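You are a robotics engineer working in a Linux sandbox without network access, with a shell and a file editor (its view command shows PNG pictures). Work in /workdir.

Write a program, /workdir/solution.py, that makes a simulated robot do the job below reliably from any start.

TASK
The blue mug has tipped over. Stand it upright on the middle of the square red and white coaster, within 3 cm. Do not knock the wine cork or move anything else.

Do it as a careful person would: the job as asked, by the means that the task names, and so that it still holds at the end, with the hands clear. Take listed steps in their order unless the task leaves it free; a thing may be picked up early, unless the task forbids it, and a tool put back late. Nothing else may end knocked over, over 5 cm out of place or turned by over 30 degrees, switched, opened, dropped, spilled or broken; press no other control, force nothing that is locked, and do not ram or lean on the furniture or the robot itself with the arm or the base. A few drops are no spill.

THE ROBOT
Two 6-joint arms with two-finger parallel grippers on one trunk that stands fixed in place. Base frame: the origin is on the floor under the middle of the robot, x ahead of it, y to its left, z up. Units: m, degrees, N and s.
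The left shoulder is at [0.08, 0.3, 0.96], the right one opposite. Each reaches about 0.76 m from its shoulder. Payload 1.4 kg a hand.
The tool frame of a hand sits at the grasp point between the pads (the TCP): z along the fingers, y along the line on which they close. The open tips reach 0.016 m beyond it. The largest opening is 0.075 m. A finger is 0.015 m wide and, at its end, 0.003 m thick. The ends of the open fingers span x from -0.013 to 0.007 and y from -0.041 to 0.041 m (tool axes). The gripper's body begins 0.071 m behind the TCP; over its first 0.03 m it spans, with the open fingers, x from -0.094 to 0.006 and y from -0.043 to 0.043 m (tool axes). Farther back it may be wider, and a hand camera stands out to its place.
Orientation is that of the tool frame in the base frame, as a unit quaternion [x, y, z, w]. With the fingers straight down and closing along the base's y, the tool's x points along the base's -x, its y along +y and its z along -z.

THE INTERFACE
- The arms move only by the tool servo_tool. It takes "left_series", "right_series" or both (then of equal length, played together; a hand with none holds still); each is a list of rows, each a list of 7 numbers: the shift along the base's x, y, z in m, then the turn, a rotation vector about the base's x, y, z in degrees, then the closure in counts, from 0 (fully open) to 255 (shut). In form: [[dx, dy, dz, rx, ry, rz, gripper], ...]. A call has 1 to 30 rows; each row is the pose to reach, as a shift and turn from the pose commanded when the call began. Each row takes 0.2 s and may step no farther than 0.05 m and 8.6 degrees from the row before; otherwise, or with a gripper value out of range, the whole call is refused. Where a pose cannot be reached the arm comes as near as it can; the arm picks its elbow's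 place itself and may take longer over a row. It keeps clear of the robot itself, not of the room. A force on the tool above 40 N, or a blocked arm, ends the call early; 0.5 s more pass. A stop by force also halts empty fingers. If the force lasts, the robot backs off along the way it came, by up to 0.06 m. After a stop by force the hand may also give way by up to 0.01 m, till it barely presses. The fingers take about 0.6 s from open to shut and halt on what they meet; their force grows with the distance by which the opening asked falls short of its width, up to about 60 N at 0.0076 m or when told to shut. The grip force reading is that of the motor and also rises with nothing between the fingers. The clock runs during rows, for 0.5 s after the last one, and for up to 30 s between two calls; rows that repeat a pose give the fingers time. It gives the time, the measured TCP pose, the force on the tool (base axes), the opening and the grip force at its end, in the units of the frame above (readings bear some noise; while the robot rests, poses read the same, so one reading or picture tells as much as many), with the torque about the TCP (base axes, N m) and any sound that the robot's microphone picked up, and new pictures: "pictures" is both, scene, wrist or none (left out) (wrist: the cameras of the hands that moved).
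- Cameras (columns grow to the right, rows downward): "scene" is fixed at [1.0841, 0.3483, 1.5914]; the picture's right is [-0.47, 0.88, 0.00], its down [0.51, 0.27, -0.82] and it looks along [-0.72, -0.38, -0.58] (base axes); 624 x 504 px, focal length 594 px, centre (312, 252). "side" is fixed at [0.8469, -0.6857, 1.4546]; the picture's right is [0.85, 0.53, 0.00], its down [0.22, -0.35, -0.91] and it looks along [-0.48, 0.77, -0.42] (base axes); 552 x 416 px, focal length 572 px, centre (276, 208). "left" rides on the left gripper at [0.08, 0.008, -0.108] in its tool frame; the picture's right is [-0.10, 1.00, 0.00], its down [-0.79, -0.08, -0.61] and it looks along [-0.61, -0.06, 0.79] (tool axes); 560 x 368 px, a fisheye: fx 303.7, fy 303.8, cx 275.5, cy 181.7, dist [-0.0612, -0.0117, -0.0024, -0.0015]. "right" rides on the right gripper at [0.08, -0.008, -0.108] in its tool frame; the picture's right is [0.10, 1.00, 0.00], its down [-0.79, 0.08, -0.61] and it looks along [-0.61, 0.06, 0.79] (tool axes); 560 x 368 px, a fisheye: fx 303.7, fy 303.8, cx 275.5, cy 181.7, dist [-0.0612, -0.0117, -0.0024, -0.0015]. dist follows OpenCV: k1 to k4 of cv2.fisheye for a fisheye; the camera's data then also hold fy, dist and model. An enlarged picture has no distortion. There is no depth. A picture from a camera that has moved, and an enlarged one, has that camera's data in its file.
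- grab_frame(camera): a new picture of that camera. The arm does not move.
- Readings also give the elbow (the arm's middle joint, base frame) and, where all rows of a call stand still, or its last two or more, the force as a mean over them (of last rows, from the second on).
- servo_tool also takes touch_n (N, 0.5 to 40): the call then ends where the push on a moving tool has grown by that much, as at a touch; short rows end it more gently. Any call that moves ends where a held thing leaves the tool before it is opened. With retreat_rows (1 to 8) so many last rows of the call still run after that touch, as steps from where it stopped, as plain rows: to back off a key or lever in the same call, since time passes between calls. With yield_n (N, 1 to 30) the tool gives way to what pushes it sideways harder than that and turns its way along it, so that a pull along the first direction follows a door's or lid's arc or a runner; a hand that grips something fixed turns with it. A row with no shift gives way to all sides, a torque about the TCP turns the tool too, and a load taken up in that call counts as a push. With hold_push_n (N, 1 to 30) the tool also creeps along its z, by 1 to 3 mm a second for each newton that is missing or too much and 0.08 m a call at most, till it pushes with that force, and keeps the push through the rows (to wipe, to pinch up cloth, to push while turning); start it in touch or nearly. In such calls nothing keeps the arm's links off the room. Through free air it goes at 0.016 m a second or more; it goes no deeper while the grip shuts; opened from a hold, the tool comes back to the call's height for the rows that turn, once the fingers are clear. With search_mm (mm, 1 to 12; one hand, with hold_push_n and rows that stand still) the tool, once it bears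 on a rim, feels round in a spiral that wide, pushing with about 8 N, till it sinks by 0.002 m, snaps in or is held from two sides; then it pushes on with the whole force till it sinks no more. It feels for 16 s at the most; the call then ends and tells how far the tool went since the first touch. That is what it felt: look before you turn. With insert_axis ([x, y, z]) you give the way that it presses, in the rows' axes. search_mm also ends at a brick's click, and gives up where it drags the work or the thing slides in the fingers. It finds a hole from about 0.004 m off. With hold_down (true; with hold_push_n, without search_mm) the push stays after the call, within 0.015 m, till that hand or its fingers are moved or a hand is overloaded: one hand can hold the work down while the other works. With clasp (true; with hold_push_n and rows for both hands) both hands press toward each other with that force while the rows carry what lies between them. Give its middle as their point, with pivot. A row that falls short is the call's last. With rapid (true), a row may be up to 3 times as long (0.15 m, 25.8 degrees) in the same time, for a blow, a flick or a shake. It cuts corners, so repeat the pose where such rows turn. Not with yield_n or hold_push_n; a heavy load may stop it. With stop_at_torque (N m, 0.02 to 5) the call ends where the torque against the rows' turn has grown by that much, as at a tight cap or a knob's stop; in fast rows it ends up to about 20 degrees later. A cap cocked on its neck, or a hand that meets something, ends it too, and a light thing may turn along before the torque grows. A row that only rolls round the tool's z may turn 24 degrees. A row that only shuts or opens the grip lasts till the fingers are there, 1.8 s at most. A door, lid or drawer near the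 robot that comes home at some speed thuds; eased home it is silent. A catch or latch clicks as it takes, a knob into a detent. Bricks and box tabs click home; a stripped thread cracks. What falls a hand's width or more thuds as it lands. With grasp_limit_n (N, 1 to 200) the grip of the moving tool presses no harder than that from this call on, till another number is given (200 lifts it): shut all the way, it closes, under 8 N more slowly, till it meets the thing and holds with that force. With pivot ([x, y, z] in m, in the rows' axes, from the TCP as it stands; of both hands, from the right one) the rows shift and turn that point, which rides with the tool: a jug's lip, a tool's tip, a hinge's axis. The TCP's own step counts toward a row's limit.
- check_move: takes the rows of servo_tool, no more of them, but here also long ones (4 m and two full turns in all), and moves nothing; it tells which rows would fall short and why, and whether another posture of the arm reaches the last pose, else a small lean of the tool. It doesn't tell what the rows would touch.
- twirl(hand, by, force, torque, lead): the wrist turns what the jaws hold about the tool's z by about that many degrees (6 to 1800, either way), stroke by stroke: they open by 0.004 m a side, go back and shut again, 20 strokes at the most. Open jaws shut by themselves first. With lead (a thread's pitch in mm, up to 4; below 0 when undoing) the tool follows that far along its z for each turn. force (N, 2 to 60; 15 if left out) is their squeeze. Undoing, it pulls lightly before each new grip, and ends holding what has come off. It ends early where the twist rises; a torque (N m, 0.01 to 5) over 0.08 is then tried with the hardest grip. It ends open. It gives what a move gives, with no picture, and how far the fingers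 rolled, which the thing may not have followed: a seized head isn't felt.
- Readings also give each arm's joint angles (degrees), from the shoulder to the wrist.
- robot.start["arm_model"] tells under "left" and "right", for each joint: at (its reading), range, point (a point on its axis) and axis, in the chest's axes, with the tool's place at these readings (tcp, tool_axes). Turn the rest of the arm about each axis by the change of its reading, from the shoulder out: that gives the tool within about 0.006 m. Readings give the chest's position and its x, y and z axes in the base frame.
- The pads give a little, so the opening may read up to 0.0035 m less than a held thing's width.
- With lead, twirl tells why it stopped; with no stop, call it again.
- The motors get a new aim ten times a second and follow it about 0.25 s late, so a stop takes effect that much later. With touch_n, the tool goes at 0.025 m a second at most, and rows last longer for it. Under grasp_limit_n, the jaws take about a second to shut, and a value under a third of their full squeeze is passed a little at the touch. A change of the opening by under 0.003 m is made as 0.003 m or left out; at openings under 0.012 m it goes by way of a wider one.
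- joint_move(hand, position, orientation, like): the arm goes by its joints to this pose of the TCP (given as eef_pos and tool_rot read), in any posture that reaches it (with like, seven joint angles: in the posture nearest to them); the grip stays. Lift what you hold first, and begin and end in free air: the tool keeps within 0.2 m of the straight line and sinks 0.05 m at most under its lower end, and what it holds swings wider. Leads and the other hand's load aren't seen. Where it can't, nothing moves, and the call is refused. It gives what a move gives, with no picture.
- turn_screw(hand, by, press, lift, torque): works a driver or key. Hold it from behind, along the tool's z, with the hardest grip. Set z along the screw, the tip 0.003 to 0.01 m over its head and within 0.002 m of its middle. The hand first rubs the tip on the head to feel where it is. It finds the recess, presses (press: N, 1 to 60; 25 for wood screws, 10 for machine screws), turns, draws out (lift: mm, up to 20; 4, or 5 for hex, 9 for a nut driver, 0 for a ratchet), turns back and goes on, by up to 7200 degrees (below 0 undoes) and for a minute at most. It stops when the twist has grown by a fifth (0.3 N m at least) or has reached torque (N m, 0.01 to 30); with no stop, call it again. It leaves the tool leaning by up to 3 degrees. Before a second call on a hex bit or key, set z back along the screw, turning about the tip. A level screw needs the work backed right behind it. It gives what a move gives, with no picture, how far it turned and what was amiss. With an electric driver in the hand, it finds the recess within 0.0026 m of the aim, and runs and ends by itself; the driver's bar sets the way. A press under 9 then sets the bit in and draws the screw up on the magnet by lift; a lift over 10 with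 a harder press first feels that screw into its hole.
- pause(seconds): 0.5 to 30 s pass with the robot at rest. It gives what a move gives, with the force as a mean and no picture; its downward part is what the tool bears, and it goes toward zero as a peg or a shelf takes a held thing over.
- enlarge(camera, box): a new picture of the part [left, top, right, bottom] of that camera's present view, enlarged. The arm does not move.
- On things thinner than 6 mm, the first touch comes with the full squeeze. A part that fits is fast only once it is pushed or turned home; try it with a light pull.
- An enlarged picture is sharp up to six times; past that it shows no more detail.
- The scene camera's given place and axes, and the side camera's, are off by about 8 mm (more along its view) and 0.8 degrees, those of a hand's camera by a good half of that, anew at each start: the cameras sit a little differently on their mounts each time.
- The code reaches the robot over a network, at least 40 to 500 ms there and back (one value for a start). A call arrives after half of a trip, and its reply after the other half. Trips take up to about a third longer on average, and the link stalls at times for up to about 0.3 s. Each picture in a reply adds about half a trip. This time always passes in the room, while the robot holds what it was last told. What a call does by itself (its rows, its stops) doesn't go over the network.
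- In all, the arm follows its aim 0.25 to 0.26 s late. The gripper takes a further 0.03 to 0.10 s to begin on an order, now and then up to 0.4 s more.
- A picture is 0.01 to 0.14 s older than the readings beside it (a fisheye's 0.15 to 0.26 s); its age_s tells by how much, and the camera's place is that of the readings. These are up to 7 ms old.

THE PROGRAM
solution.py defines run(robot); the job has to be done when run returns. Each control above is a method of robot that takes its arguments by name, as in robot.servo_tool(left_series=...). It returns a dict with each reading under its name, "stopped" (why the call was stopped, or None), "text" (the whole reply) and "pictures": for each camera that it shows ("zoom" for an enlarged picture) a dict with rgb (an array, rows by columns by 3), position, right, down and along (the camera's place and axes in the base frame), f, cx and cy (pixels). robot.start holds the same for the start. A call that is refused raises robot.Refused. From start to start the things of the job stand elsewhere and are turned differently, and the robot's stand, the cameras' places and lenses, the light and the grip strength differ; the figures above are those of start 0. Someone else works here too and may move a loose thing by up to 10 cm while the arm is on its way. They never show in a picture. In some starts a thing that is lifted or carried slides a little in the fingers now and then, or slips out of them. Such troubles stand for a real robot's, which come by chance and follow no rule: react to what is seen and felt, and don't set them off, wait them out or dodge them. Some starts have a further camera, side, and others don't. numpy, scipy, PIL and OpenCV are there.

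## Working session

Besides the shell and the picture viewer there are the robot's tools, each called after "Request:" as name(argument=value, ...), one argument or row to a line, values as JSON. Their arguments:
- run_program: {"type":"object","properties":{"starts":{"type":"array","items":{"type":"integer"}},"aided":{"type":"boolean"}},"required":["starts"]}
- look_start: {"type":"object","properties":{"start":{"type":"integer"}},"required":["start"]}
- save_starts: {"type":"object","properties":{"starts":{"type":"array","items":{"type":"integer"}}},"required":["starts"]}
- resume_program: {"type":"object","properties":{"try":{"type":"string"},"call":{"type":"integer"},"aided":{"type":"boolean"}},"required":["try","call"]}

Start 0 reads:
time: 0.0
left_eef_pos: [0.3028, 0.2978, 0.8908]
left_tool_rot: [0.004, 1.0, -0.003, -0.006]
left_contact_force: [0.2, -0.1, 0.2]
left_moment: [-0.04, -0.01, 0.0]
left_opening: 0.075
left_gripper_force: 0.1
left_joint angles: [0.3, 7.5, 0.0, 117.5, 55.7, 89.6, -0.2]
left_elbow: [0.114, 0.3, 1.2221]
right_eef_pos: [0.3085, -0.299, 0.8849]
right_tool_rot: [-0.003, 1.0, 0.003, 0.007]
right_contact_force: [-0.7, 0.3, 0.3]
right_moment: [0.0, -0.02, 0.01]
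right_opening: 0.075
right_gripper_force: 0.1
right_joint angles: [0.1, 7.8, 0.0, 118.3, 53.1, 89.7, -0.2]
right_elbow: [0.1161, -0.3, 1.2222]
chest position: [0.0002, 0.0, 0.9601]
chest axes: [[1.0, 0.0, 0.0], [0.0, 1.0, 0.0], [0.0, 0.0, 1.0]]
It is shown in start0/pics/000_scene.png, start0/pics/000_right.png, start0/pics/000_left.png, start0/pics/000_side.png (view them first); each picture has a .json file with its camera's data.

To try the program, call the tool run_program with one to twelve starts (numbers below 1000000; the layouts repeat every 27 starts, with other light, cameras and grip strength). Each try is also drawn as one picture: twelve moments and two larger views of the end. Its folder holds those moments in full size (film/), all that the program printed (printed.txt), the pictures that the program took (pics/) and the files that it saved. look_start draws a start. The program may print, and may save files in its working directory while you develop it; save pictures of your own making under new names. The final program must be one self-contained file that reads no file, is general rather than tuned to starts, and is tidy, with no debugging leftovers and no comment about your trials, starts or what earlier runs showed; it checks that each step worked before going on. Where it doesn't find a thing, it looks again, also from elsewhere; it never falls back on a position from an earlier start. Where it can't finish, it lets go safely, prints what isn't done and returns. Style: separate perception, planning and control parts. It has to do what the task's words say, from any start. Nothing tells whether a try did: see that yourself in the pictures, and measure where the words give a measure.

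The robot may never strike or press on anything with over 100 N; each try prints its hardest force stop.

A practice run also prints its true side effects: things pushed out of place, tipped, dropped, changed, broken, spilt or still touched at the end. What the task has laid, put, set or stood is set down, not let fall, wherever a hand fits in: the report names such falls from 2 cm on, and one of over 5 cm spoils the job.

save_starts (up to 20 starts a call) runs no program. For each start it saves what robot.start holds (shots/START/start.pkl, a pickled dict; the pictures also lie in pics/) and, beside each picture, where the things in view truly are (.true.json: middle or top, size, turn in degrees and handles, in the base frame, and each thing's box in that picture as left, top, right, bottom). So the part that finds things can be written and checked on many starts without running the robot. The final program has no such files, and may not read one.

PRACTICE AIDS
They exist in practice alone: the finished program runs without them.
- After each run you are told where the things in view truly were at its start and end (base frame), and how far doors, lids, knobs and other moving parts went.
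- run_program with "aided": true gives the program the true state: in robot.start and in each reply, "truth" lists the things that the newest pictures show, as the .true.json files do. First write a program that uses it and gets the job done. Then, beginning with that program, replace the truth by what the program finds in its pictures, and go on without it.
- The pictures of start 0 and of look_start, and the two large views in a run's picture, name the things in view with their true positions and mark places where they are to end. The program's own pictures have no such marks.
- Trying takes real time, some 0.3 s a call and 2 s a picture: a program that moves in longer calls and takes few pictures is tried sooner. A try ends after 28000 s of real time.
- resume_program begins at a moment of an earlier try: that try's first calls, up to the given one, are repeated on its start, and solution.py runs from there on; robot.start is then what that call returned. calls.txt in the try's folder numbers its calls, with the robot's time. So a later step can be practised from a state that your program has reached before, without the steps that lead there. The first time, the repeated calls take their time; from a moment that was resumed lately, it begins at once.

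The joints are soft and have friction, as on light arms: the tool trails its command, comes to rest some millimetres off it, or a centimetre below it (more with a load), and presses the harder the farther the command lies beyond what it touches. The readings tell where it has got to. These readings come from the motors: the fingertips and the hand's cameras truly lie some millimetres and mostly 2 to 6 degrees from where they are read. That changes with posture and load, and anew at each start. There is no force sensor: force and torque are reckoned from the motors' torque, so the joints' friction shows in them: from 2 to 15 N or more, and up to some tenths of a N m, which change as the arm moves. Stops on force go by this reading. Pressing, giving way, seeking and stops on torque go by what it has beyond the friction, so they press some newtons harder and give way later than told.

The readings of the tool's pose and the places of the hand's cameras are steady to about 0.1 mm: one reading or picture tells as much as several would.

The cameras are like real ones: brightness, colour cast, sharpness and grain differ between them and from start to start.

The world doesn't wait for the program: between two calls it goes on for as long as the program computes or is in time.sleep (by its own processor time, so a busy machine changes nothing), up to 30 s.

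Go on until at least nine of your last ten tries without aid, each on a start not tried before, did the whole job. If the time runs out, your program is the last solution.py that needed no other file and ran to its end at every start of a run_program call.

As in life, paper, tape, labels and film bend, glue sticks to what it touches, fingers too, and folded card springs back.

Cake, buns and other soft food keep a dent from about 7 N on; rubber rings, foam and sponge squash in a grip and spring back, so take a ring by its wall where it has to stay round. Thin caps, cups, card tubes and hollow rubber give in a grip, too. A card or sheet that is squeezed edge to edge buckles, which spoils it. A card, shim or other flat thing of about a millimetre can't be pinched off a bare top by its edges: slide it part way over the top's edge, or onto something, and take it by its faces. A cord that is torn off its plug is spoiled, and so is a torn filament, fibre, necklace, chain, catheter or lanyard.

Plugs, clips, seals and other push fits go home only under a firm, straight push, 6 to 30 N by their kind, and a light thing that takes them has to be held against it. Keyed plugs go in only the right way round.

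```bash
cd /workdir; ls -laR . | head -50; cat start0/pics/*.json; nproc; free -g; python3 -c "import sys,numpy,scipy,cv2,PIL;print(sys.version,numpy.__version__,scipy.__version__,cv2.__version__,PIL.__version__)"; pip list 2>/dev/null
```

```text
.:
total 16
drwxr-xr-x  4 agent agent 4096 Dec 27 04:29 .
drwxr-xr-x 22 root  root  4096 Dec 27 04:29 ..
drwxr-xr-x  2 agent agent 4096 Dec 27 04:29 pics
drwxr-xr-x  3 agent agent 4096 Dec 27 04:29 start0

./pics:
total 8
drwxr-xr-x 2 agent agent 4096 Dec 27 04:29 .
drwxr-xr-x 4 agent agent 4096 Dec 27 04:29 ..

./start0:
total 12
drwxr-xr-x 3 agent agent 4096 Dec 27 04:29 .
drwxr-xr-x 4 agent agent 4096 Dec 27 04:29 ..
drwxr-xr-x 2 agent agent 4096 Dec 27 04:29 pics

./start0/pics:
total 1396
drwxr-xr-x 2 agent agent   4096 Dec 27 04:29 .
drwxr-xr-x 3 agent agent   4096 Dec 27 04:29 ..
-rw-r--r-- 1 agent agent    277 Jan  1  1970 000_left.json
-rw-r--r-- 1 agent agent 298953 Jan  1  1970 000_left.png
-rw-r--r-- 1 agent agent    278 Jan  1  1970 000_right.json
-rw-r--r-- 1 agent agent 306905 Jan  1  1970 000_right.png
-rw-r--r-- 1 agent agent    191 Jan  1  1970 000_scene.json
-rw-r--r-- 1 agent agent 438338 Jan  1  1970 000_scene.png
-rw-r--r-- 1 agent agent    197 Jan  1  1970 000_side.json
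-rw-r--r-- 1 agent agent 352923 Jan  1  1970 000_side.png
{"position": [0.2244, 0.307, 0.9986], "right": [0.1068, 0.9942, -0.0071], "down": [0.7934, -0.0809, 0.6034], "along": [0.5993, -0.0701, -0.7975], "f": 303.7, "cx": 275.5, "cy": 181.7, "fy": 303.8, "dist": [-0.0612, -0.0117, -0.0024, -0.0015], "model": "fisheye", "age_s": 0.19}{"position": [0.2278, -0.3076, 0.9915], "right": [-0.1027, 0.9947, 0.0048], "down": [0.7783, 0.0774, 0.6231], "along": [0.6194, 0.0677, -0.7821], "f": 303.7, "cx": 275.5, "cy": 181.7, "fy": 303.8, "dist": [-0.0612, -0.0117, -0.0024, -0.0015], "model": "fisheye", "age_s": 0.248}{"position": [1.0841, 0.3483, 1.5914], "right": [-0.4675, 0.884, 0.0], "down": [0.51, 0.2697, -0.8168], "along": [-0.722, -0.3818, -0.577], "f": 594.2, "cx": 312.0, "cy": 252.0, "age_s": 0.1}{"position": [0.8469, -0.6857, 1.4546], "right": [0.8497, 0.5272, 0.0], "down": [0.2193, -0.3535, -0.9094], "along": [-0.4795, 0.7727, -0.416], "f": 571.5, "cx": 276.0, "cy": 208.0, "age_s": 0.127}2
               total        used        free      shared  buff/cache   available
Mem:               3           0           3           0           0           3
Swap:              0           0           0
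3.13.15 (main, Aug  5 2026, 12:25:43) [GCC 15.3.0] 2.3.5 1.16.1 4.12.0 12.3.0
```

View /workdir/start0/pics/000_scene.png

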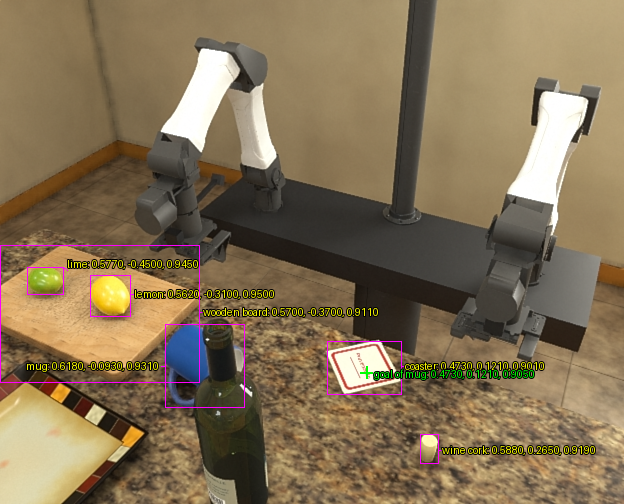

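View /workdir/start0/pics/000_side.png

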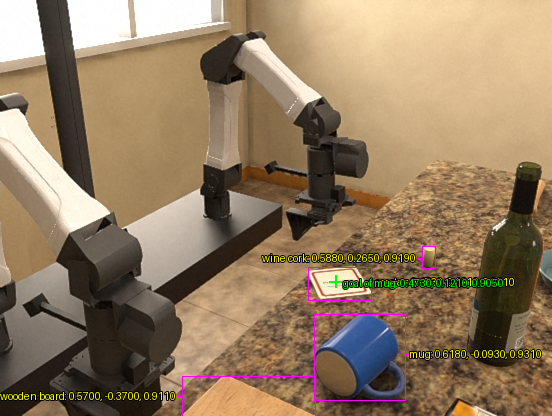

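View /workdir/start0/pics/000_left.png

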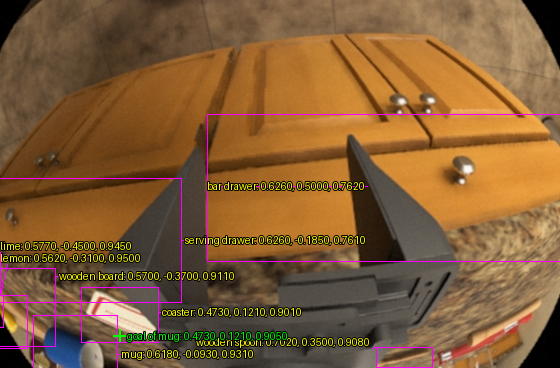

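View /workdir/start0/pics/000_right.png

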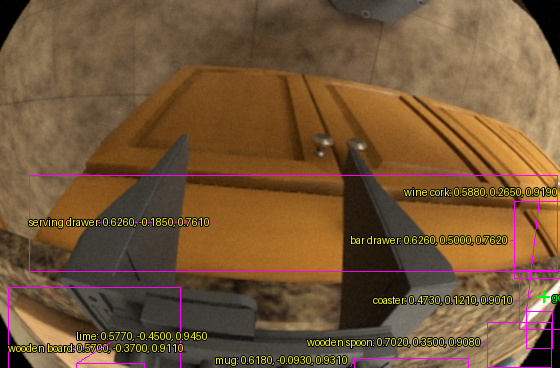

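Request:
save_starts(
  starts=[0,1,2,3,4,5,6,7,8,9,10,11,12,13,14,15,16,17,18,19],
)

```text
shots/0: start.pkl, pics/000_scene.true.json, pics/000_right.true.json, pics/000_left.true.json, pics/000_side.true.json
shots/1: start.pkl, pics/000_scene.true.json, pics/000_right.true.json, pics/000_left.true.json, pics/000_side.true.json
shots/2: start.pkl, pics/000_scene.true.json, pics/000_right.true.json, pics/000_left.true.json, pics/000_side.true.json
shots/3: start.pkl, pics/000_scene.true.json, pics/000_right.true.json, pics/000_left.true.json, pics/000_side.true.json
shots/4: start.pkl, pics/000_scene.true.json, pics/000_right.true.json, pics/000_left.true.json, pics/000_side.true.json
shots/5: start.pkl, pics/000_scene.true.json, pics/000_right.true.json, pics/000_left.true.json, pics/000_side.true.json
shots/6: start.pkl, pics/000_scene.true.json, pics/000_right.true.json, pics/000_left.true.json, pics/000_side.true.json
shots/7: start.pkl, pics/000_scene.true.json, pics/000_right.true.json, pics/000_left.true.json, pics/000_side.true.json
shots/8: start.pkl, pics/000_scene.true.json, pics/000_right.true.json, pics/000_left.true.json, pics/000_side.true.json
shots/9: start.pkl, pics/000_scene.true.json, pics/000_right.true.json, pics/000_left.true.json, pics/000_side.true.json
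shots/10: start.pkl, pics/000_scene.true.json, pics/000_right.true.json, pics/000_left.true.json, pics/000_side.true.json
shots/11: start.pkl, pics/000_scene.true.json, pics/000_right.true.json, pics/000_left.true.json, pics/000_side.true.json
shots/12: start.pkl, pics/000_scene.true.json, pics/000_right.true.json, pics/000_left.true.json, pics/000_side.true.json
shots/13: start.pkl, pics/000_scene.true.json, pics/000_right.true.json, pics/000_left.true.json, pics/000_side.true.json
shots/14: start.pkl, pics/000_scene.true.json, pics/000_right.true.json, pics/000_left.true.json, pics/000_side.true.json
shots/15: start.pkl, pics/000_scene.true.json, pics/000_right.true.json, pics/000_left.true.json, pics/000_side.true.json
shots/16: start.pkl, pics/000_scene.true.json, pics/000_right.true.json, pics/000_left.true.json, pics/000_side.true.json
shots/17: start.pkl, pics/000_scene.true.json, pics/000_right.true.json, pics/000_left.true.json, pics/000_side.true.json
shots/18: start.pkl, pics/000_scene.true.json, pics/000_right.true.json, pics/000_left.true.json, pics/000_side.true.json
shots/19: start.pkl, pics/000_scene.true.json, pics/000_right.true.json, pics/000_left.true.json, pics/000_side.true.json
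```

```bash
cd /workdir; ls shots/0 shots/0/pics; cat shots/0/pics/000_scene.true.json; echo; cat shots/0/pics/000_left.true.json; echo; python3 -c "
import pickle
s=pickle.load(open('shots/0/start.pkl','rb'))
for k,v in s.items():
    if k=='pictures':
        for c,p in v.items(): print(c,{a:(b if a!='rgb' else b.shape) for a,b in p.items()})
    else: print(k,':',v)
"
```

```text
shots/0:
pics
start.pkl

shots/0/pics:
000_left.json
000_left.png
000_left.true.json
000_right.json
000_right.png
000_right.true.json
000_scene.json
000_scene.png
000_scene.true.json
000_side.json
000_side.png
000_side.true.json
{"time_s": 0.0, "things": [{"name": "mug", "centre": [0.618, -0.093, 0.931], "size": [0.116, 0.078, 0.095], "yaw": -8.0, "tilt": 89, "foot_top_z": [0.869, 0.992], "handles": [[0.667, -0.092, 0.907]], "box": [165, 324, 244, 407]}, {"name": "coaster", "centre": [0.473, 0.121, 0.901], "size": [0.094, 0.094, 0.002], "yaw": 43.0, "tilt": 0, "foot_top_z": [0.9, 0.902], "box": [327, 341, 401, 394]}, {"name": "wine cork", "centre": [0.588, 0.265, 0.919], "size": [0.022, 0.022, 0.038], "yaw": 58.0, "tilt": 0, "foot_top_z": [0.9, 0.938], "box": [420, 434, 438, 463]}, {"name": "lemon", "centre": [0.562, -0.31, 0.95], "size": [0.084, 0.058, 0.057], "yaw": -112.0, "tilt": 0, "foot_top_z": [0.922, 0.979], "box": [90, 275, 130, 316]}, {"name": "wooden board", "centre": [0.57, -0.37, 0.911], "size": [0.34, 0.22, 0.022], "yaw": -90.0, "tilt": 0, "foot_top_z": [0.9, 0.922], "box": [0, 245, 199, 382]}, {"name": "lime", "centre": [0.577, -0.45, 0.945], "size": [0.059, 0.048, 0.046], "yaw": -62.0, "tilt": 0, "foot_top_z": [0.922, 0.968], "box": [27, 267, 63, 294]}, {"name": "serving drawer", "centre": [0.626, -0.185, 0.761], "handles": [[0.418, -0.185, 0.778]], "moves": "slides", "axis":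 [-1.0, 0.0, 0.0], "now": 0.0, "shut_open": [0.0, 0.4]}, {"name": "bar drawer", "centre": [0.626, 0.5, 0.762], "handles": [[0.418, 0.5, 0.778]], "moves": "slides", "axis": [-1.0, 0.0, 0.0], "now": 0.0, "shut_open": [0.0, 0.4]}, {"name": "wooden spoon", "centre": [0.702, 0.35, 0.908], "size": [0.299, 0.048, 0.016], "yaw": 92.0, "tilt": 0, "foot_top_z": [0.9, 0.916], "handles": [[0.704, 0.291, 0.906]]}]}
{"time_s": 0.0, "things": [{"name": "mug", "centre": [0.618, -0.093, 0.931], "size": [0.116, 0.078, 0.095], "yaw": -8.0, "tilt": 89, "foot_top_z": [0.869, 0.992], "handles": [[0.667, -0.092, 0.907]], "box": [33, 315, 117, 390]}, {"name": "coaster", "centre": [0.473, 0.121, 0.901], "size": [0.094, 0.094, 0.002], "yaw": 43.0, "tilt": 0, "foot_top_z": [0.9, 0.902], "box": [81, 287, 158, 342]}, {"name": "wine cork", "centre": [0.588, 0.265, 0.919], "size": [0.022, 0.022, 0.038], "yaw": 58.0, "tilt": 0, "foot_top_z": [0.9, 0.938]}, {"name": "lemon", "centre": [0.562, -0.31, 0.95], "size": [0.084, 0.058, 0.057], "yaw": -112.0, "tilt": 0, "foot_top_z": [0.922, 0.979], "box": [-13, 295, 27, 348]}, {"name": "wooden board", "centre": [0.57, -0.37, 0.911], "size": [0.34, 0.22, 0.022], "yaw": -90.0, "tilt": 0, "foot_top_z": [0.9, 0.922], "box": [-22, 268, 55, 346]}, {"name": "lime", "centre": [0.577, -0.45, 0.945], "size": [0.059, 0.048, 0.046], "yaw": -62.0, "tilt": 0, "foot_top_z": [0.922, 0.968], "box": [-16, 295, 3, 327]}, {"name": "serving drawer", "centre": [0.626, -0.185, 0.761], "handles": [[0.418, -0.185, 0.778]], "moves": "slides", "axis": [-1.0, 0.0, 0.0], "now": 0.0, "shut_open": [0.0, 0.4], "box": [-32, 178, 181, 302]}, {"name": "bar drawer", "centre": [0.626, 0.5, 0.762], "handles": [[0.418, 0.5, 0.778]], "moves": "slides", "axis": [-1.0, 0.0, 0.0], "now": 0.0, "shut_open":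 [0.0, 0.4], "box": [207, 114, 582, 261]}, {"name": "wooden spoon", "centre": [0.702, 0.35, 0.908], "size": [0.299, 0.048, 0.016], "yaw": 92.0, "tilt": 0, "foot_top_z": [0.9, 0.916], "handles": [[0.704, 0.291, 0.906]], "box": [376, 347, 432, 367]}]}
stopped : None
text : time: 0.0
left_eef_pos: [0.3028, 0.2978, 0.8908]
left_tool_rot: [0.004, 1.0, -0.003, -0.006]
left_contact_force: [0.2, -0.1, 0.2]
left_moment: [-0.04, -0.01, 0.0]
left_opening: 0.075
left_gripper_force: 0.1
left_joint angles: [0.3, 7.5, 0.0, 117.5, 55.7, 89.6, -0.2]
left_elbow: [0.114, 0.3, 1.2221]
right_eef_pos: [0.3085, -0.299, 0.8849]
right_tool_rot: [-0.003, 1.0, 0.003, 0.007]
right_contact_force: [-0.7, 0.3, 0.3]
right_moment: [0.0, -0.02, 0.01]
right_opening: 0.075
right_gripper_force: 0.1
right_joint angles: [0.1, 7.8, 0.0, 118.3, 53.1, 89.7, -0.2]
right_elbow: [0.1161, -0.3, 1.2222]
chest position: [0.0002, 0.0, 0.9601]
chest axes: [[1.0, 0.0, 0.0], [0.0, 1.0, 0.0], [0.0, 0.0, 1.0]]
time : 0.0
left_eef_pos : [0.3028, 0.2978, 0.8908]
left_tool_rot : [0.004, 1.0, -0.003, -0.006]
left_contact_force : [0.2, -0.1, 0.2]
left_moment : [-0.04, -0.01, 0.0]
left_opening : 0.075
left_gripper_force : 0.1
left_joint angles : [0.3, 7.5, 0.0, 117.5, 55.7, 89.6, -0.2]
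left_elbow : [0.114, 0.3, 1.2221]
right_eef_pos : [0.3085, -0.299, 0.8849]
right_tool_rot : [-0.003, 1.0, 0.003, 0.007]
right_contact_force : [-0.7, 0.3, 0.3]
right_moment : [0.0, -0.02, 0.01]
right_opening : 0.075
right_gripper_force : 0.1
right_joint angles : [0.1, 7.8, 0.0, 118.3, 53.1, 89.7, -0.2]
right_elbow : [0.1161, -0.3, 1.2222]
chest position : [0.0002, 0.0, 0.9601]
chest axes : [[1.0, 0.0, 0.0], [0.0, 1.0, 0.0], [0.0, 0.0, 1.0]]
scene {'position': array([1.0841, 0.3483, 1.5914]), 'right': array([-0.4675,  0.884 ,  0.    ]), 'down': array([ 0.51  ,  0.2697, -0.8168]), 'along': array([-0.722 , -0.3818, -0.577 ]), 'f': 594.2, 'cx': 312.0, 'cy': 252.0, 'age_s': 0.1, 'rgb': (504, 624, 3)}
right {'position': array([ 0.2278, -0.3076,  0.9915]), 'right': array([-0.1027,  0.9947,  0.0048]), 'down': array([0.7783, 0.0774, 0.6231]), 'along': array([ 0.6194,  0.0677, -0.7821]), 'f': 303.7, 'cx': 275.5, 'cy': 181.7, 'fy': 303.8, 'dist': array([-0.0612, -0.0117, -0.0024, -0.0015]), 'model': 'fisheye', 'age_s': 0.248, 'rgb': (368, 560, 3)}
left {'position': array([0.2244, 0.307 , 0.9986]), 'right': array([ 0.1068,  0.9942, -0.0071]), 'down': array([ 0.7934, -0.0809,  0.6034]), 'along': array([ 0.5993, -0.0701, -0.7975]), 'f': 303.7, 'cx': 275.5, 'cy': 181.7, 'fy': 303.8, 'dist': array([-0.0612, -0.0117, -0.0024, -0.0015]), 'model': 'fisheye', 'age_s': 0.19, 'rgb': (368, 560, 3)}
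side {'position': array([ 0.8469, -0.6857,  1.4546]), 'right': array([0.8497, 0.5272, 0.    ]), 'down': array([ 0.2193, -0.3535, -0.9094]), 'along': array([-0.4795,  0.7727, -0.416 ]), 'f': 571.5, 'cx': 276.0, 'cy': 208.0, 'age_s': 0.127, 'rgb': (416, 552, 3)}
arm_model : {'left': {'at': [0.29, 7.5, 0.0, 117.48, 55.71, 89.61, -0.21], 'range': [[-148.0, 173.0], [-88.0, 118.0], [0.0, 0.0], [2.0, 175.0], [-88.0, 88.0], [2.0, 178.0], [-118.0, 118.0]], 'point': [[0.06, 0.3, -0.0409], [0.08, 0.2999, 0.0], [0.08, 0.2999, 0.0], [0.1144, 0.2997, 0.2617], [0.3496, 0.2985, 0.1705], [0.3882, 0.2983, 0.096], [0.3483, 0.2983, 0.0612]], 'axis': [[0.0, 0.0, -1.0], [0.0051, 1.0, 0.0], [0.0, 0.0, 0.0], [0.0051, 1.0, 0.0], [0.0051, 1.0, 0.0], [0.9999, -0.0051, -0.0119], [0.012, 0.0067, 0.9999]], 'slides': [False, False, False, False, False, False, False], 'tcp': [0.3027, 0.2978, -0.0693], 'tool_axes': [[-0.9999, 0.0088, 0.0119], [0.0087, 0.9999, -0.0068], [-0.012, -0.0067, -0.9999]]}, 'right': {'at': [0.1, 7.85, 0.0, 118.26, 53.13, 89.71, -0.21], 'range': [[-148.0, 173.0], [-88.0, 118.0], [0.0, 0.0], [2.0, 175.0], [-88.0, 88.0], [2.0, 178.0], [-118.0, 118.0]], 'point': [[0.06, -0.3, -0.0409], [0.08, -0.2999, 0.0], [0.08, -0.2999, 0.0], [0.116, -0.2999, 0.2615], [0.3493, -0.2995, 0.1656], [0.3898, -0.2994, 0.0922], [0.3508, -0.2993, 0.0563]], 'axis': [[0.0, 0.0, 1.0], [-0.0017, 1.0, 0.0], [0.0, 0.0, 0.0], [-0.0017, 1.0, 0.0], [-0.0017, 1.0, 0.0], [-0.9999, -0.0017, -0.0133], [0.0133, 0.0051, -0.9999]], 'slides': [False, False, False, False, False, False, False], 'tcp': [0.3085, -0.2989, -0.0752], 'tool_axes': [[-0.9999, -0.0053, -0.0133], [-0.0054, 1.0, 0.0051], [0.0133, 0.0051, -0.9999]]}}
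```

```bash
cd /workdir; cat > montage.py <<'E'
import sys,pickle,numpy as np,cv2
from PIL import Image
def mont(ims,cols,out,scale=1.0,labels=None):
    h=max(i.shape[0] for i in ims);w=max(i.shape[1] for i in ims)
    rows=(len(ims)+cols-1)//cols
    M=np.zeros((rows*h,cols*w,3),np.uint8)
    for k,i in enumerate(ims):
        i=np.ascontiguousarray(i).copy()
        if labels: cv2.putText(i,str(labels[k]),(5,22),cv2.FONT_HERSHEY_SIMPLEX,0.7,(255,255,0),2)
        M[k//cols*h:k//cols*h+i.shape[0],k%cols*w:k%cols*w+i.shape[1]]=i
    if scale!=1: M=cv2.resize(M,None,fx=scale,fy=scale,interpolation=cv2.INTER_AREA)
    Image.fromarray(M).save(out)
if __name__=='__main__':
    cam=sys.argv[1];st=[int(a) for a in sys.argv[3:]]
    ims=[]
    for s in st:
        p=pickle.load(open(f'shots/{s}/start.pkl','rb'))['pictures']
        ims.append(p[cam]['rgb'] if cam in p else np.zeros((100,100,3),np.uint8))
    mont(ims,3,sys.argv[2],1.0,st)
E
mkdir -p v; python3 montage.py scene v/a.png 0 1 2 3 4 5 6 7 8;python3 montage.py scene v/b.png 9 10 11 12 13 14 15 16 17
python3 - <<'E'
import json,pickle,glob
for s in range(20):
    T={}
    for f in glob.glob(f'shots/{s}/pics/*.true.json'):
        for t in json.load(open(f))['things']: T[t['name']]=t
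    st=pickle.load(open(f'shots/{s}/start.pkl','rb'))
    print(s,list(st['pictures']),st['chest position'],st['left_eef_pos'],st['right_eef_pos'],st['pictures']['scene']['position'])
    for n,t in T.items():
        if 'drawer' in n: continue
        print('    ',n,t['centre'],t.get('size'),t.get('yaw'),t.get('tilt'),t.get('foot_top_z'),t.get('handles',''))
E
```

```text
0 ['scene', 'right', 'left', 'side'] [0.0002, 0.0, 0.9601] [0.3028, 0.2978, 0.8908] [0.3085, -0.299, 0.8849] [1.0841 0.3483 1.5914]
     mug [0.618, -0.093, 0.931] [0.116, 0.078, 0.095] -8.0 89 [0.869, 0.992] [[0.667, -0.092, 0.907]]
     coaster [0.473, 0.121, 0.901] [0.094, 0.094, 0.002] 43.0 0 [0.9, 0.902] 
     wine cork [0.588, 0.265, 0.919] [0.022, 0.022, 0.038] 58.0 0 [0.9, 0.938] 
     lemon [0.562, -0.31, 0.95] [0.084, 0.058, 0.057] -112.0 0 [0.922, 0.979] 
     wooden board [0.57, -0.37, 0.911] [0.34, 0.22, 0.022] -90.0 0 [0.9, 0.922] 
     lime [0.577, -0.45, 0.945] [0.059, 0.048, 0.046] -62.0 0 [0.922, 0.968] 
     wooden spoon [0.702, 0.35, 0.908] [0.299, 0.048, 0.016] 92.0 0 [0.9, 0.916] [[0.704, 0.291, 0.906]]
1 ['scene', 'right', 'left', 'side'] [-0.0, -0.0001, 0.9598] [0.3052, 0.2979, 0.8851] [0.3063, -0.3004, 0.8844] [ 0.1192 -0.592   1.6479]
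     mug [0.618, -0.043, 0.931] [0.116, 0.078, 0.095] -8.0 89 [0.869, 0.992] [[0.667, -0.042, 0.907]]
     coaster [0.506, 0.151, 0.901] [0.094, 0.094, 0.002] -84.0 0 [0.9, 0.902] 
     wine cork [0.635, 0.429, 0.919] [0.022, 0.022, 0.038] 68.0 0 [0.9, 0.938] 
     lemon [0.562, -0.26, 0.95] [0.084, 0.058, 0.057] -112.0 0 [0.922, 0.979] 
     wooden board [0.57, -0.32, 0.911] [0.34, 0.22, 0.022] -90.0 0 [0.9, 0.922] 
     lime [0.577, -0.4, 0.945] [0.059, 0.048, 0.046] -62.0 0 [0.922, 0.968] 
     wooden spoon [0.702, 0.4, 0.908] [0.299, 0.048, 0.016] 92.0 0 [0.9, 0.916] [[0.704, 0.341, 0.906]]
2 ['scene', 'right', 'left', 'side'] [-0.0002, -0.0003, 0.96] [0.3082, 0.3002, 0.8843] [0.3051, -0.2982, 0.8844] [0.5907 0.9488 2.019 ]
     mug [0.618, -0.043, 0.931] [0.116, 0.078, 0.095] -8.0 89 [0.869, 0.992] [[0.667, -0.042, 0.907]]
     coaster [0.476, 0.375, 0.901] [0.094, 0.094, 0.002] 36.0 0 [0.9, 0.902] 
     wine cork [0.646, 0.389, 0.919] [0.022, 0.022, 0.038] 89.0 0 [0.9, 0.938] 
     lemon [0.562, -0.26, 0.95] [0.084, 0.058, 0.057] -112.0 0 [0.922, 0.979] 
     wooden board [0.57, -0.32, 0.911] [0.34, 0.22, 0.022] -90.0 0 [0.9, 0.922] 
     lime [0.577, -0.4, 0.945] [0.059, 0.048, 0.046] -62.0 0 [0.922, 0.968] 
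     wooden spoon [0.702, 0.4, 0.908] [0.299, 0.048, 0.016] 92.0 0 [0.9, 0.916] [[0.704, 0.341, 0.906]]
3 ['scene', 'right', 'left', 'side'] [0.0, -0.0, 0.9601] [0.3065, 0.3002, 0.8854] [0.3079, -0.3018, 0.8843] [ 1.0281 -0.3893  1.6903]
     mug [0.618, -0.093, 0.931] [0.116, 0.078, 0.095] -8.0 89 [0.869, 0.992] [[0.667, -0.092, 0.907]]
     coaster [0.462, 0.35, 0.901] [0.094, 0.094, 0.002] 137.0 0 [0.9, 0.902] 
     wine cork [0.63, 0.513, 0.919] [0.022, 0.022, 0.038] -48.0 0 [0.9, 0.938] 
     lemon [0.562, -0.31, 0.95] [0.084, 0.058, 0.057] -112.0 0 [0.922, 0.979] 
     wooden board [0.57, -0.37, 0.911] [0.34, 0.22, 0.022] -90.0 0 [0.9, 0.922] 
     lime [0.577, -0.45, 0.945] [0.059, 0.048, 0.046] -62.0 0 [0.922, 0.968] 
     wooden spoon [0.702, 0.35, 0.908] [0.299, 0.048, 0.016] 92.0 0 [0.9, 0.916] [[0.704, 0.291, 0.906]]
4 ['scene', 'right', 'left', 'side'] [-0.0001, 0.0001, 0.9601] [0.3067, 0.3025, 0.8847] [0.3057, -0.3022, 0.8844] [-0.0493 -0.6521  2.0074]
     mug [0.568, -0.093, 0.931] [0.116, 0.078, 0.095] -8.0 89 [0.869, 0.992] [[0.617, -0.092, 0.907]]
     coaster [0.5, 0.08, 0.901] [0.094, 0.094, 0.002] -25.0 0 [0.9, 0.902] 
     wine cork [0.415, 0.194, 0.919] [0.022, 0.022, 0.038] -121.0 0 [0.9, 0.938] 
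     lemon [0.512, -0.31, 0.95] [0.084, 0.058, 0.057] -112.0 0 [0.922, 0.979] 
     wooden board [0.52, -0.37, 0.911] [0.34, 0.22, 0.022] -90.0 0 [0.9, 0.922] 
     lime [0.527, -0.45, 0.945] [0.059, 0.048, 0.046] -62.0 0 [0.922, 0.968] 
     wooden spoon [0.652, 0.35, 0.908] [0.299, 0.048, 0.016] 92.0 0 [0.9, 0.916] [[0.654, 0.291, 0.906]]
5 ['scene', 'right', 'left', 'side'] [0.0, 0.0001, 0.9601] [0.3031, 0.3023, 0.8883] [0.3062, -0.3001, 0.8847] [0.9901 0.4223 1.7075]
     mug [0.568, -0.093, 0.931] [0.116, 0.078, 0.095] -8.0 89 [0.869, 0.992] [[0.617, -0.092, 0.907]]
     coaster [0.418, 0.226, 0.901] [0.094, 0.094, 0.002] -145.0 0 [0.9, 0.902] 
     wine cork [0.509, 0.426, 0.919] [0.022, 0.022, 0.038] 96.0 0 [0.9, 0.938] 
     lemon [0.512, -0.31, 0.95] [0.084, 0.058, 0.057] -112.0 0 [0.922, 0.979] 
     wooden board [0.52, -0.37, 0.911] [0.34, 0.22, 0.022] -90.0 0 [0.9, 0.922] 
     lime [0.527, -0.45, 0.945] [0.059, 0.048, 0.046] -62.0 0 [0.922, 0.968] 
     wooden spoon [0.652, 0.35, 0.908] [0.299, 0.048, 0.016] 92.0 0 [0.9, 0.916] [[0.654, 0.291, 0.906]]
6 ['scene', 'right', 'left', 'side'] [0.0002, 0.0001, 0.96] [0.3969, 0.3029, 0.8847] [0.3939, -0.3005, 0.8843] [ 0.1778 -0.8558  1.8904]
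     mug [0.668, -0.093, 0.931] [0.116, 0.078, 0.095] -8.0 89 [0.869, 0.992] [[0.717, -0.092, 0.907]]
     coaster [0.512, 0.06, 0.901] [0.094, 0.094, 0.002] 123.0 0 [0.9, 0.902] 
     wine cork [0.621, 0.207, 0.919] [0.022, 0.022, 0.038] 147.0 0 [0.9, 0.938] 
     lemon [0.612, -0.31, 0.95] [0.084, 0.058, 0.057] -112.0 0 [0.922, 0.979] 
     wooden board [0.62, -0.37, 0.911] [0.34, 0.22, 0.022] -90.0 0 [0.9, 0.922] 
     lime [0.627, -0.45, 0.945] [0.059, 0.048, 0.046] -62.0 0 [0.922, 0.968] 
     wooden spoon [0.752, 0.35, 0.908] [0.299, 0.048, 0.016] 92.0 0 [0.9, 0.916] [[0.754, 0.291, 0.906]]
7 ['scene', 'right', 'left', 'side'] [0.0, 0.0, 0.9599] [0.3066, 0.3024, 0.8855] [0.3061, -0.2999, 0.8846] [ 0.0937 -0.5568  1.6622]
     mug [0.618, -0.093, 0.931] [0.116, 0.078, 0.095] -8.0 89 [0.869, 0.992] [[0.667, -0.092, 0.907]]
     coaster [0.523, 0.229, 0.901] [0.094, 0.094, 0.002] 22.0 0 [0.9, 0.902] 
     wine cork [0.625, 0.228, 0.919] [0.022, 0.022, 0.038] -37.0 0 [0.9, 0.938] 
     lemon [0.562, -0.31, 0.95] [0.084, 0.058, 0.057] -112.0 0 [0.922, 0.979] 
     wooden board [0.57, -0.37, 0.911] [0.34, 0.22, 0.022] -90.0 0 [0.9, 0.922] 
     lime [0.577, -0.45, 0.945] [0.059, 0.048, 0.046] -62.0 0 [0.922, 0.968] 
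     wooden spoon [0.702, 0.35, 0.908] [0.299, 0.048, 0.016] 92.0 0 [0.9, 0.916] [[0.704, 0.291, 0.906]]
8 ['scene', 'right', 'left', 'side'] [0.0001, -0.0001, 0.9599] [0.3055, 0.3, 0.8848] [0.3062, -0.2987, 0.8842] [ 0.1236 -0.6357  1.5868]
     mug [0.618, -0.093, 0.931] [0.116, 0.078, 0.095] -8.0 89 [0.869, 0.992] [[0.667, -0.092, 0.907]]
     coaster [0.51, 0.175, 0.901] [0.094, 0.094, 0.002] -165.0 0 [0.9, 0.902] 
     wine cork [0.441, 0.307, 0.919] [0.022, 0.022, 0.038] 115.0 0 [0.9, 0.938] 
     lemon [0.562, -0.31, 0.95] [0.084, 0.058, 0.057] -112.0 0 [0.922, 0.979] 
     wooden board [0.57, -0.37, 0.911] [0.34, 0.22, 0.022] -90.0 0 [0.9, 0.922] 
     lime [0.577, -0.45, 0.945] [0.059, 0.048, 0.046] -62.0 0 [0.922, 0.968] 
     wooden spoon [0.702, 0.35, 0.908] [0.299, 0.048, 0.016] 92.0 0 [0.9, 0.916] [[0.704, 0.291, 0.906]]
9 ['scene', 'right', 'left', 'side'] [-0.0002, 0.0001, 0.9601] [0.3072, 0.3002, 0.8843] [0.3052, -0.3017, 0.8839] [0.0148 0.56   1.7488]
     mug [0.618, -0.043, 0.931] [0.116, 0.078, 0.095] -8.0 89 [0.869, 0.992] [[0.667, -0.042, 0.907]]
     coaster [0.546, 0.323, 0.901] [0.094, 0.094, 0.002] -47.0 0 [0.9, 0.902] 
     wine cork [0.478, 0.433, 0.919] [0.022, 0.022, 0.038] 52.0 0 [0.9, 0.938] 
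     wooden board [0.57, -0.32, 0.911] [0.34, 0.22, 0.022] -90.0 0 [0.9, 0.922] 
     lemon [0.562, -0.26, 0.95] [0.084, 0.058, 0.057] -112.0 0 [0.922, 0.979] 
     lime [0.577, -0.4, 0.945] [0.059, 0.048, 0.046] -62.0 0 [0.922, 0.968] 
     wooden spoon [0.702, 0.4, 0.908] [0.299, 0.048, 0.016] 92.0 0 [0.9, 0.916] [[0.704, 0.341, 0.906]]
10 ['scene', 'right', 'left', 'side'] [-0.0001, -0.0001, 0.9599] [0.307, 0.2977, 0.8842] [0.3059, -0.302, 0.8846] [0.3279 0.5044 1.8064]
     mug [0.568, -0.143, 0.931] [0.116, 0.078, 0.095] -8.0 89 [0.869, 0.992] [[0.617, -0.142, 0.907]]
     coaster [0.541, -0.007, 0.901] [0.094, 0.094, 0.002] -109.0 0 [0.9, 0.902] 
     wine cork [0.578, 0.285, 0.919] [0.022, 0.022, 0.038] 34.0 0 [0.9, 0.938] 
     lemon [0.512, -0.36, 0.95] [0.084, 0.058, 0.057] -112.0 0 [0.922, 0.979] 
     wooden board [0.52, -0.42, 0.911] [0.34, 0.22, 0.022] -90.0 0 [0.9, 0.922] 
     lime [0.527, -0.5, 0.945] [0.059, 0.048, 0.046] -62.0 0 [0.922, 0.968] 
     wooden spoon [0.652, 0.3, 0.908] [0.299, 0.048, 0.016] 92.0 0 [0.9, 0.916] [[0.654, 0.241, 0.906]]
11 ['scene', 'right', 'left', 'side'] [0.0, 0.0001, 0.9601] [0.3069, 0.2995, 0.8848] [0.3073, -0.3025, 0.8844] [0.6832 0.4743 1.8093]
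     mug [0.56, -0.087, 0.931] [0.116, 0.078, 0.095] -11.0 88 [0.868, 0.994] [[0.608, -0.088, 0.907]]
     coaster [0.538, -0.011, 0.901] [0.094, 0.094, 0.002] 16.0 1 [0.9, 0.903] 
     wine cork [0.546, 0.297, 0.919] [0.022, 0.022, 0.038] 15.0 0 [0.9, 0.938] 
     lemon [0.512, -0.31, 0.95] [0.084, 0.058, 0.057] -112.0 0 [0.922, 0.979] 
     wooden board [0.52, -0.37, 0.911] [0.34, 0.22, 0.022] -90.0 0 [0.9, 0.922] 
     lime [0.527, -0.45, 0.945] [0.059, 0.048, 0.046] -62.0 0 [0.922, 0.968] 
     wooden spoon [0.652, 0.35, 0.908] [0.299, 0.048, 0.016] 92.0 0 [0.9, 0.916] [[0.654, 0.291, 0.906]]
12 ['scene', 'right', 'left', 'side'] [0.0, -0.0001, 0.96] [0.3935, 0.302, 0.8906] [0.394, -0.2994, 0.8844] [0.8381 0.6451 1.5787]
     mug [0.668, -0.043, 0.931] [0.116, 0.078, 0.095] -8.0 89 [0.869, 0.992] [[0.717, -0.042, 0.907]]
     coaster [0.506, 0.069, 0.901] [0.094, 0.094, 0.002] -5.0 0 [0.9, 0.902] 
     wine cork [0.594, 0.31, 0.919] [0.022, 0.022, 0.038] 94.0 0 [0.9, 0.938] 
     wooden board [0.62, -0.32, 0.911] [0.34, 0.22, 0.022] -90.0 0 [0.9, 0.922] 
     lemon [0.612, -0.26, 0.95] [0.084, 0.058, 0.057] -112.0 0 [0.922, 0.979] 
     lime [0.627, -0.4, 0.945] [0.059, 0.048, 0.046] -62.0 0 [0.922, 0.968] 
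     wooden spoon [0.752, 0.4, 0.908] [0.299, 0.048, 0.016] 92.0 0 [0.9, 0.916] [[0.754, 0.341, 0.906]]
13 ['scene', 'right', 'left', 'side'] [-0.0001, -0.0, 0.9601] [0.3071, 0.3027, 0.8843] [0.3063, -0.2984, 0.8844] [0.5936 0.527  1.8176]
     mug [0.618, -0.093, 0.931] [0.116, 0.078, 0.095] -8.0 89 [0.869, 0.992] [[0.667, -0.092, 0.907]]
     coaster [0.619, 0.064, 0.901] [0.094, 0.094, 0.002] 78.0 0 [0.9, 0.902] 
     wine cork [0.6, 0.277, 0.919] [0.022, 0.022, 0.038] -15.0 0 [0.9, 0.938] 
     lemon [0.562, -0.31, 0.95] [0.084, 0.058, 0.057] -112.0 0 [0.922, 0.979] 
     wooden board [0.57, -0.37, 0.911] [0.34, 0.22, 0.022] -90.0 0 [0.9, 0.922] 
     lime [0.577, -0.45, 0.945] [0.059, 0.048, 0.046] -62.0 0 [0.922, 0.968] 
     wooden spoon [0.702, 0.35, 0.908] [0.299, 0.048, 0.016] 92.0 0 [0.9, 0.916] [[0.704, 0.291, 0.906]]
14 ['scene', 'right', 'left', 'side'] [0.0001, 0.0001, 0.9601] [0.3043, 0.2978, 0.8883] [0.3066, -0.3026, 0.8845] [0.0599 0.6741 2.0402]
     mug [0.568, -0.093, 0.931] [0.116, 0.078, 0.095] -8.0 89 [0.869, 0.992] [[0.617, -0.092, 0.907]]
     coaster [0.439, 0.07, 0.901] [0.094, 0.094, 0.002] 29.0 0 [0.9, 0.902] 
     wine cork [0.531, 0.196, 0.919] [0.022, 0.022, 0.038] 118.0 0 [0.9, 0.938] 
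     lemon [0.512, -0.31, 0.95] [0.084, 0.058, 0.057] -112.0 0 [0.922, 0.979] 
     wooden board [0.52, -0.37, 0.911] [0.34, 0.22, 0.022] -90.0 0 [0.9, 0.922] 
     lime [0.527, -0.45, 0.945] [0.059, 0.048, 0.046] -62.0 0 [0.922, 0.968] 
     wooden spoon [0.652, 0.35, 0.908] [0.299, 0.048, 0.016] 92.0 0 [0.9, 0.916] [[0.654, 0.291, 0.906]]
15 ['scene', 'right', 'left', 'side'] [-0.0, 0.0, 0.9599] [0.3032, 0.2999, 0.888] [0.3064, -0.3006, 0.8843] [0.0683 0.5203 1.6811]
     mug [0.618, -0.093, 0.931] [0.116, 0.078, 0.095] -8.0 89 [0.869, 0.992] [[0.667, -0.092, 0.907]]
     coaster [0.458, 0.062, 0.901] [0.094, 0.094, 0.002] 93.0 0 [0.9, 0.902] 
     wine cork [0.621, 0.199, 0.919] [0.022, 0.022, 0.038] -87.0 0 [0.9, 0.938] 
     lemon [0.562, -0.31, 0.95] [0.084, 0.058, 0.057] -112.0 0 [0.922, 0.979] 
     wooden board [0.57, -0.37, 0.911] [0.34, 0.22, 0.022] -90.0 0 [0.9, 0.922] 
     lime [0.577, -0.45, 0.945] [0.059, 0.048, 0.046] -62.0 0 [0.922, 0.968] 
     wooden spoon [0.702, 0.35, 0.908] [0.299, 0.048, 0.016] 92.0 0 [0.9, 0.916] [[0.704, 0.291, 0.906]]
16 ['scene', 'right', 'left', 'side'] [0.0002, -0.0001, 0.96] [0.3076, 0.2997, 0.8857] [0.3066, -0.3003, 0.8848] [-0.2205  0.4804  1.5654]
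     mug [0.618, -0.093, 0.931] [0.116, 0.078, 0.095] -8.0 89 [0.869, 0.992] [[0.667, -0.092, 0.907]]
     coaster [0.474, 0.376, 0.901] [0.094, 0.094, 0.002] 35.0 0 [0.9, 0.902] 
     wine cork [0.6, 0.38, 0.919] [0.022, 0.022, 0.038] 153.0 0 [0.9, 0.938] 
     lemon [0.562, -0.31, 0.95] [0.084, 0.058, 0.057] -112.0 0 [0.922, 0.979] 
     wooden board [0.57, -0.37, 0.911] [0.34, 0.22, 0.022] -90.0 0 [0.9, 0.922] 
     lime [0.577, -0.45, 0.945] [0.059, 0.048, 0.046] -62.0 0 [0.922, 0.968] 
     wooden spoon [0.702, 0.35, 0.908] [0.299, 0.048, 0.016] 92.0 0 [0.9, 0.916] [[0.704, 0.291, 0.906]]
17 ['scene', 'right', 'left', 'side'] [-0.0, -0.0, 0.96] [0.3054, 0.2969, 0.8856] [0.3067, -0.3025, 0.8846] [ 0.1952 -0.5337  1.7426]
     mug [0.618, -0.093, 0.931] [0.116, 0.078, 0.095] -8.0 89 [0.869, 0.992] [[0.667, -0.092, 0.907]]
     coaster [0.486, 0.069, 0.901] [0.094, 0.094, 0.002] 172.0 0 [0.9, 0.902] 
     wine cork [0.453, 0.171, 0.919] [0.022, 0.022, 0.038] -167.0 0 [0.9, 0.938] 
     lemon [0.562, -0.31, 0.95] [0.084, 0.058, 0.057] -112.0 0 [0.922, 0.979] 
     wooden board [0.57, -0.37, 0.911] [0.34, 0.22, 0.022] -90.0 0 [0.9, 0.922] 
     lime [0.577, -0.45, 0.945] [0.059, 0.048, 0.046] -62.0 0 [0.922, 0.968] 
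     wooden spoon [0.702, 0.35, 0.908] [0.299, 0.048, 0.016] 92.0 0 [0.9, 0.916] [[0.704, 0.291, 0.906]]
18 ['scene', 'right', 'left', 'side'] [-0.0001, -0.0001, 0.9601] [0.3073, 0.3003, 0.8846] [0.3048, -0.2993, 0.8841] [0.739  0.7666 1.6542]
     mug [0.618, -0.043, 0.931] [0.116, 0.078, 0.095] -8.0 89 [0.869, 0.992] [[0.667, -0.042, 0.907]]
     coaster [0.536, 0.123, 0.901] [0.094, 0.094, 0.002] -148.0 0 [0.9, 0.902] 
     wine cork [0.556, 0.412, 0.919] [0.022, 0.022, 0.038] -87.0 0 [0.9, 0.938] 
     lemon [0.562, -0.26, 0.95] [0.084, 0.058, 0.057] -112.0 0 [0.922, 0.979] 
     wooden board [0.57, -0.32, 0.911] [0.34, 0.22, 0.022] -90.0 0 [0.9, 0.922] 
     lime [0.577, -0.4, 0.945] [0.059, 0.048, 0.046] -62.0 0 [0.922, 0.968] 
     wooden spoon [0.702, 0.4, 0.908] [0.299, 0.048, 0.016] 92.0 0 [0.9, 0.916] [[0.704, 0.341, 0.906]]
19 ['scene', 'right', 'left', 'side'] [-0.0001, 0.0, 0.9599] [0.3084, 0.2999, 0.8853] [0.3035, -0.2984, 0.8843] [ 0.2674 -0.5317  1.7682]
     mug [0.618, -0.143, 0.931] [0.116, 0.078, 0.095] -8.0 89 [0.869, 0.992] [[0.667, -0.142, 0.907]]
     coaster [0.468, 0.1, 0.901] [0.094, 0.094, 0.002] 150.0 0 [0.9, 0.902] 
     wine cork [0.442, 0.2, 0.919] [0.022, 0.022, 0.038] -37.0 0 [0.9, 0.938] 
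     lemon [0.562, -0.36, 0.95] [0.084, 0.058, 0.057] -112.0 0 [0.922, 0.979] 
     wooden board [0.57, -0.42, 0.911] [0.34, 0.22, 0.022] -90.0 0 [0.9, 0.922] 
     lime [0.577, -0.5, 0.945] [0.059, 0.048, 0.046] -62.0 0 [0.922, 0.968] 
     wooden spoon [0.702, 0.3, 0.908] [0.299, 0.048, 0.016] 92.0 0 [0.9, 0.916] [[0.704, 0.241, 0.906]]
```

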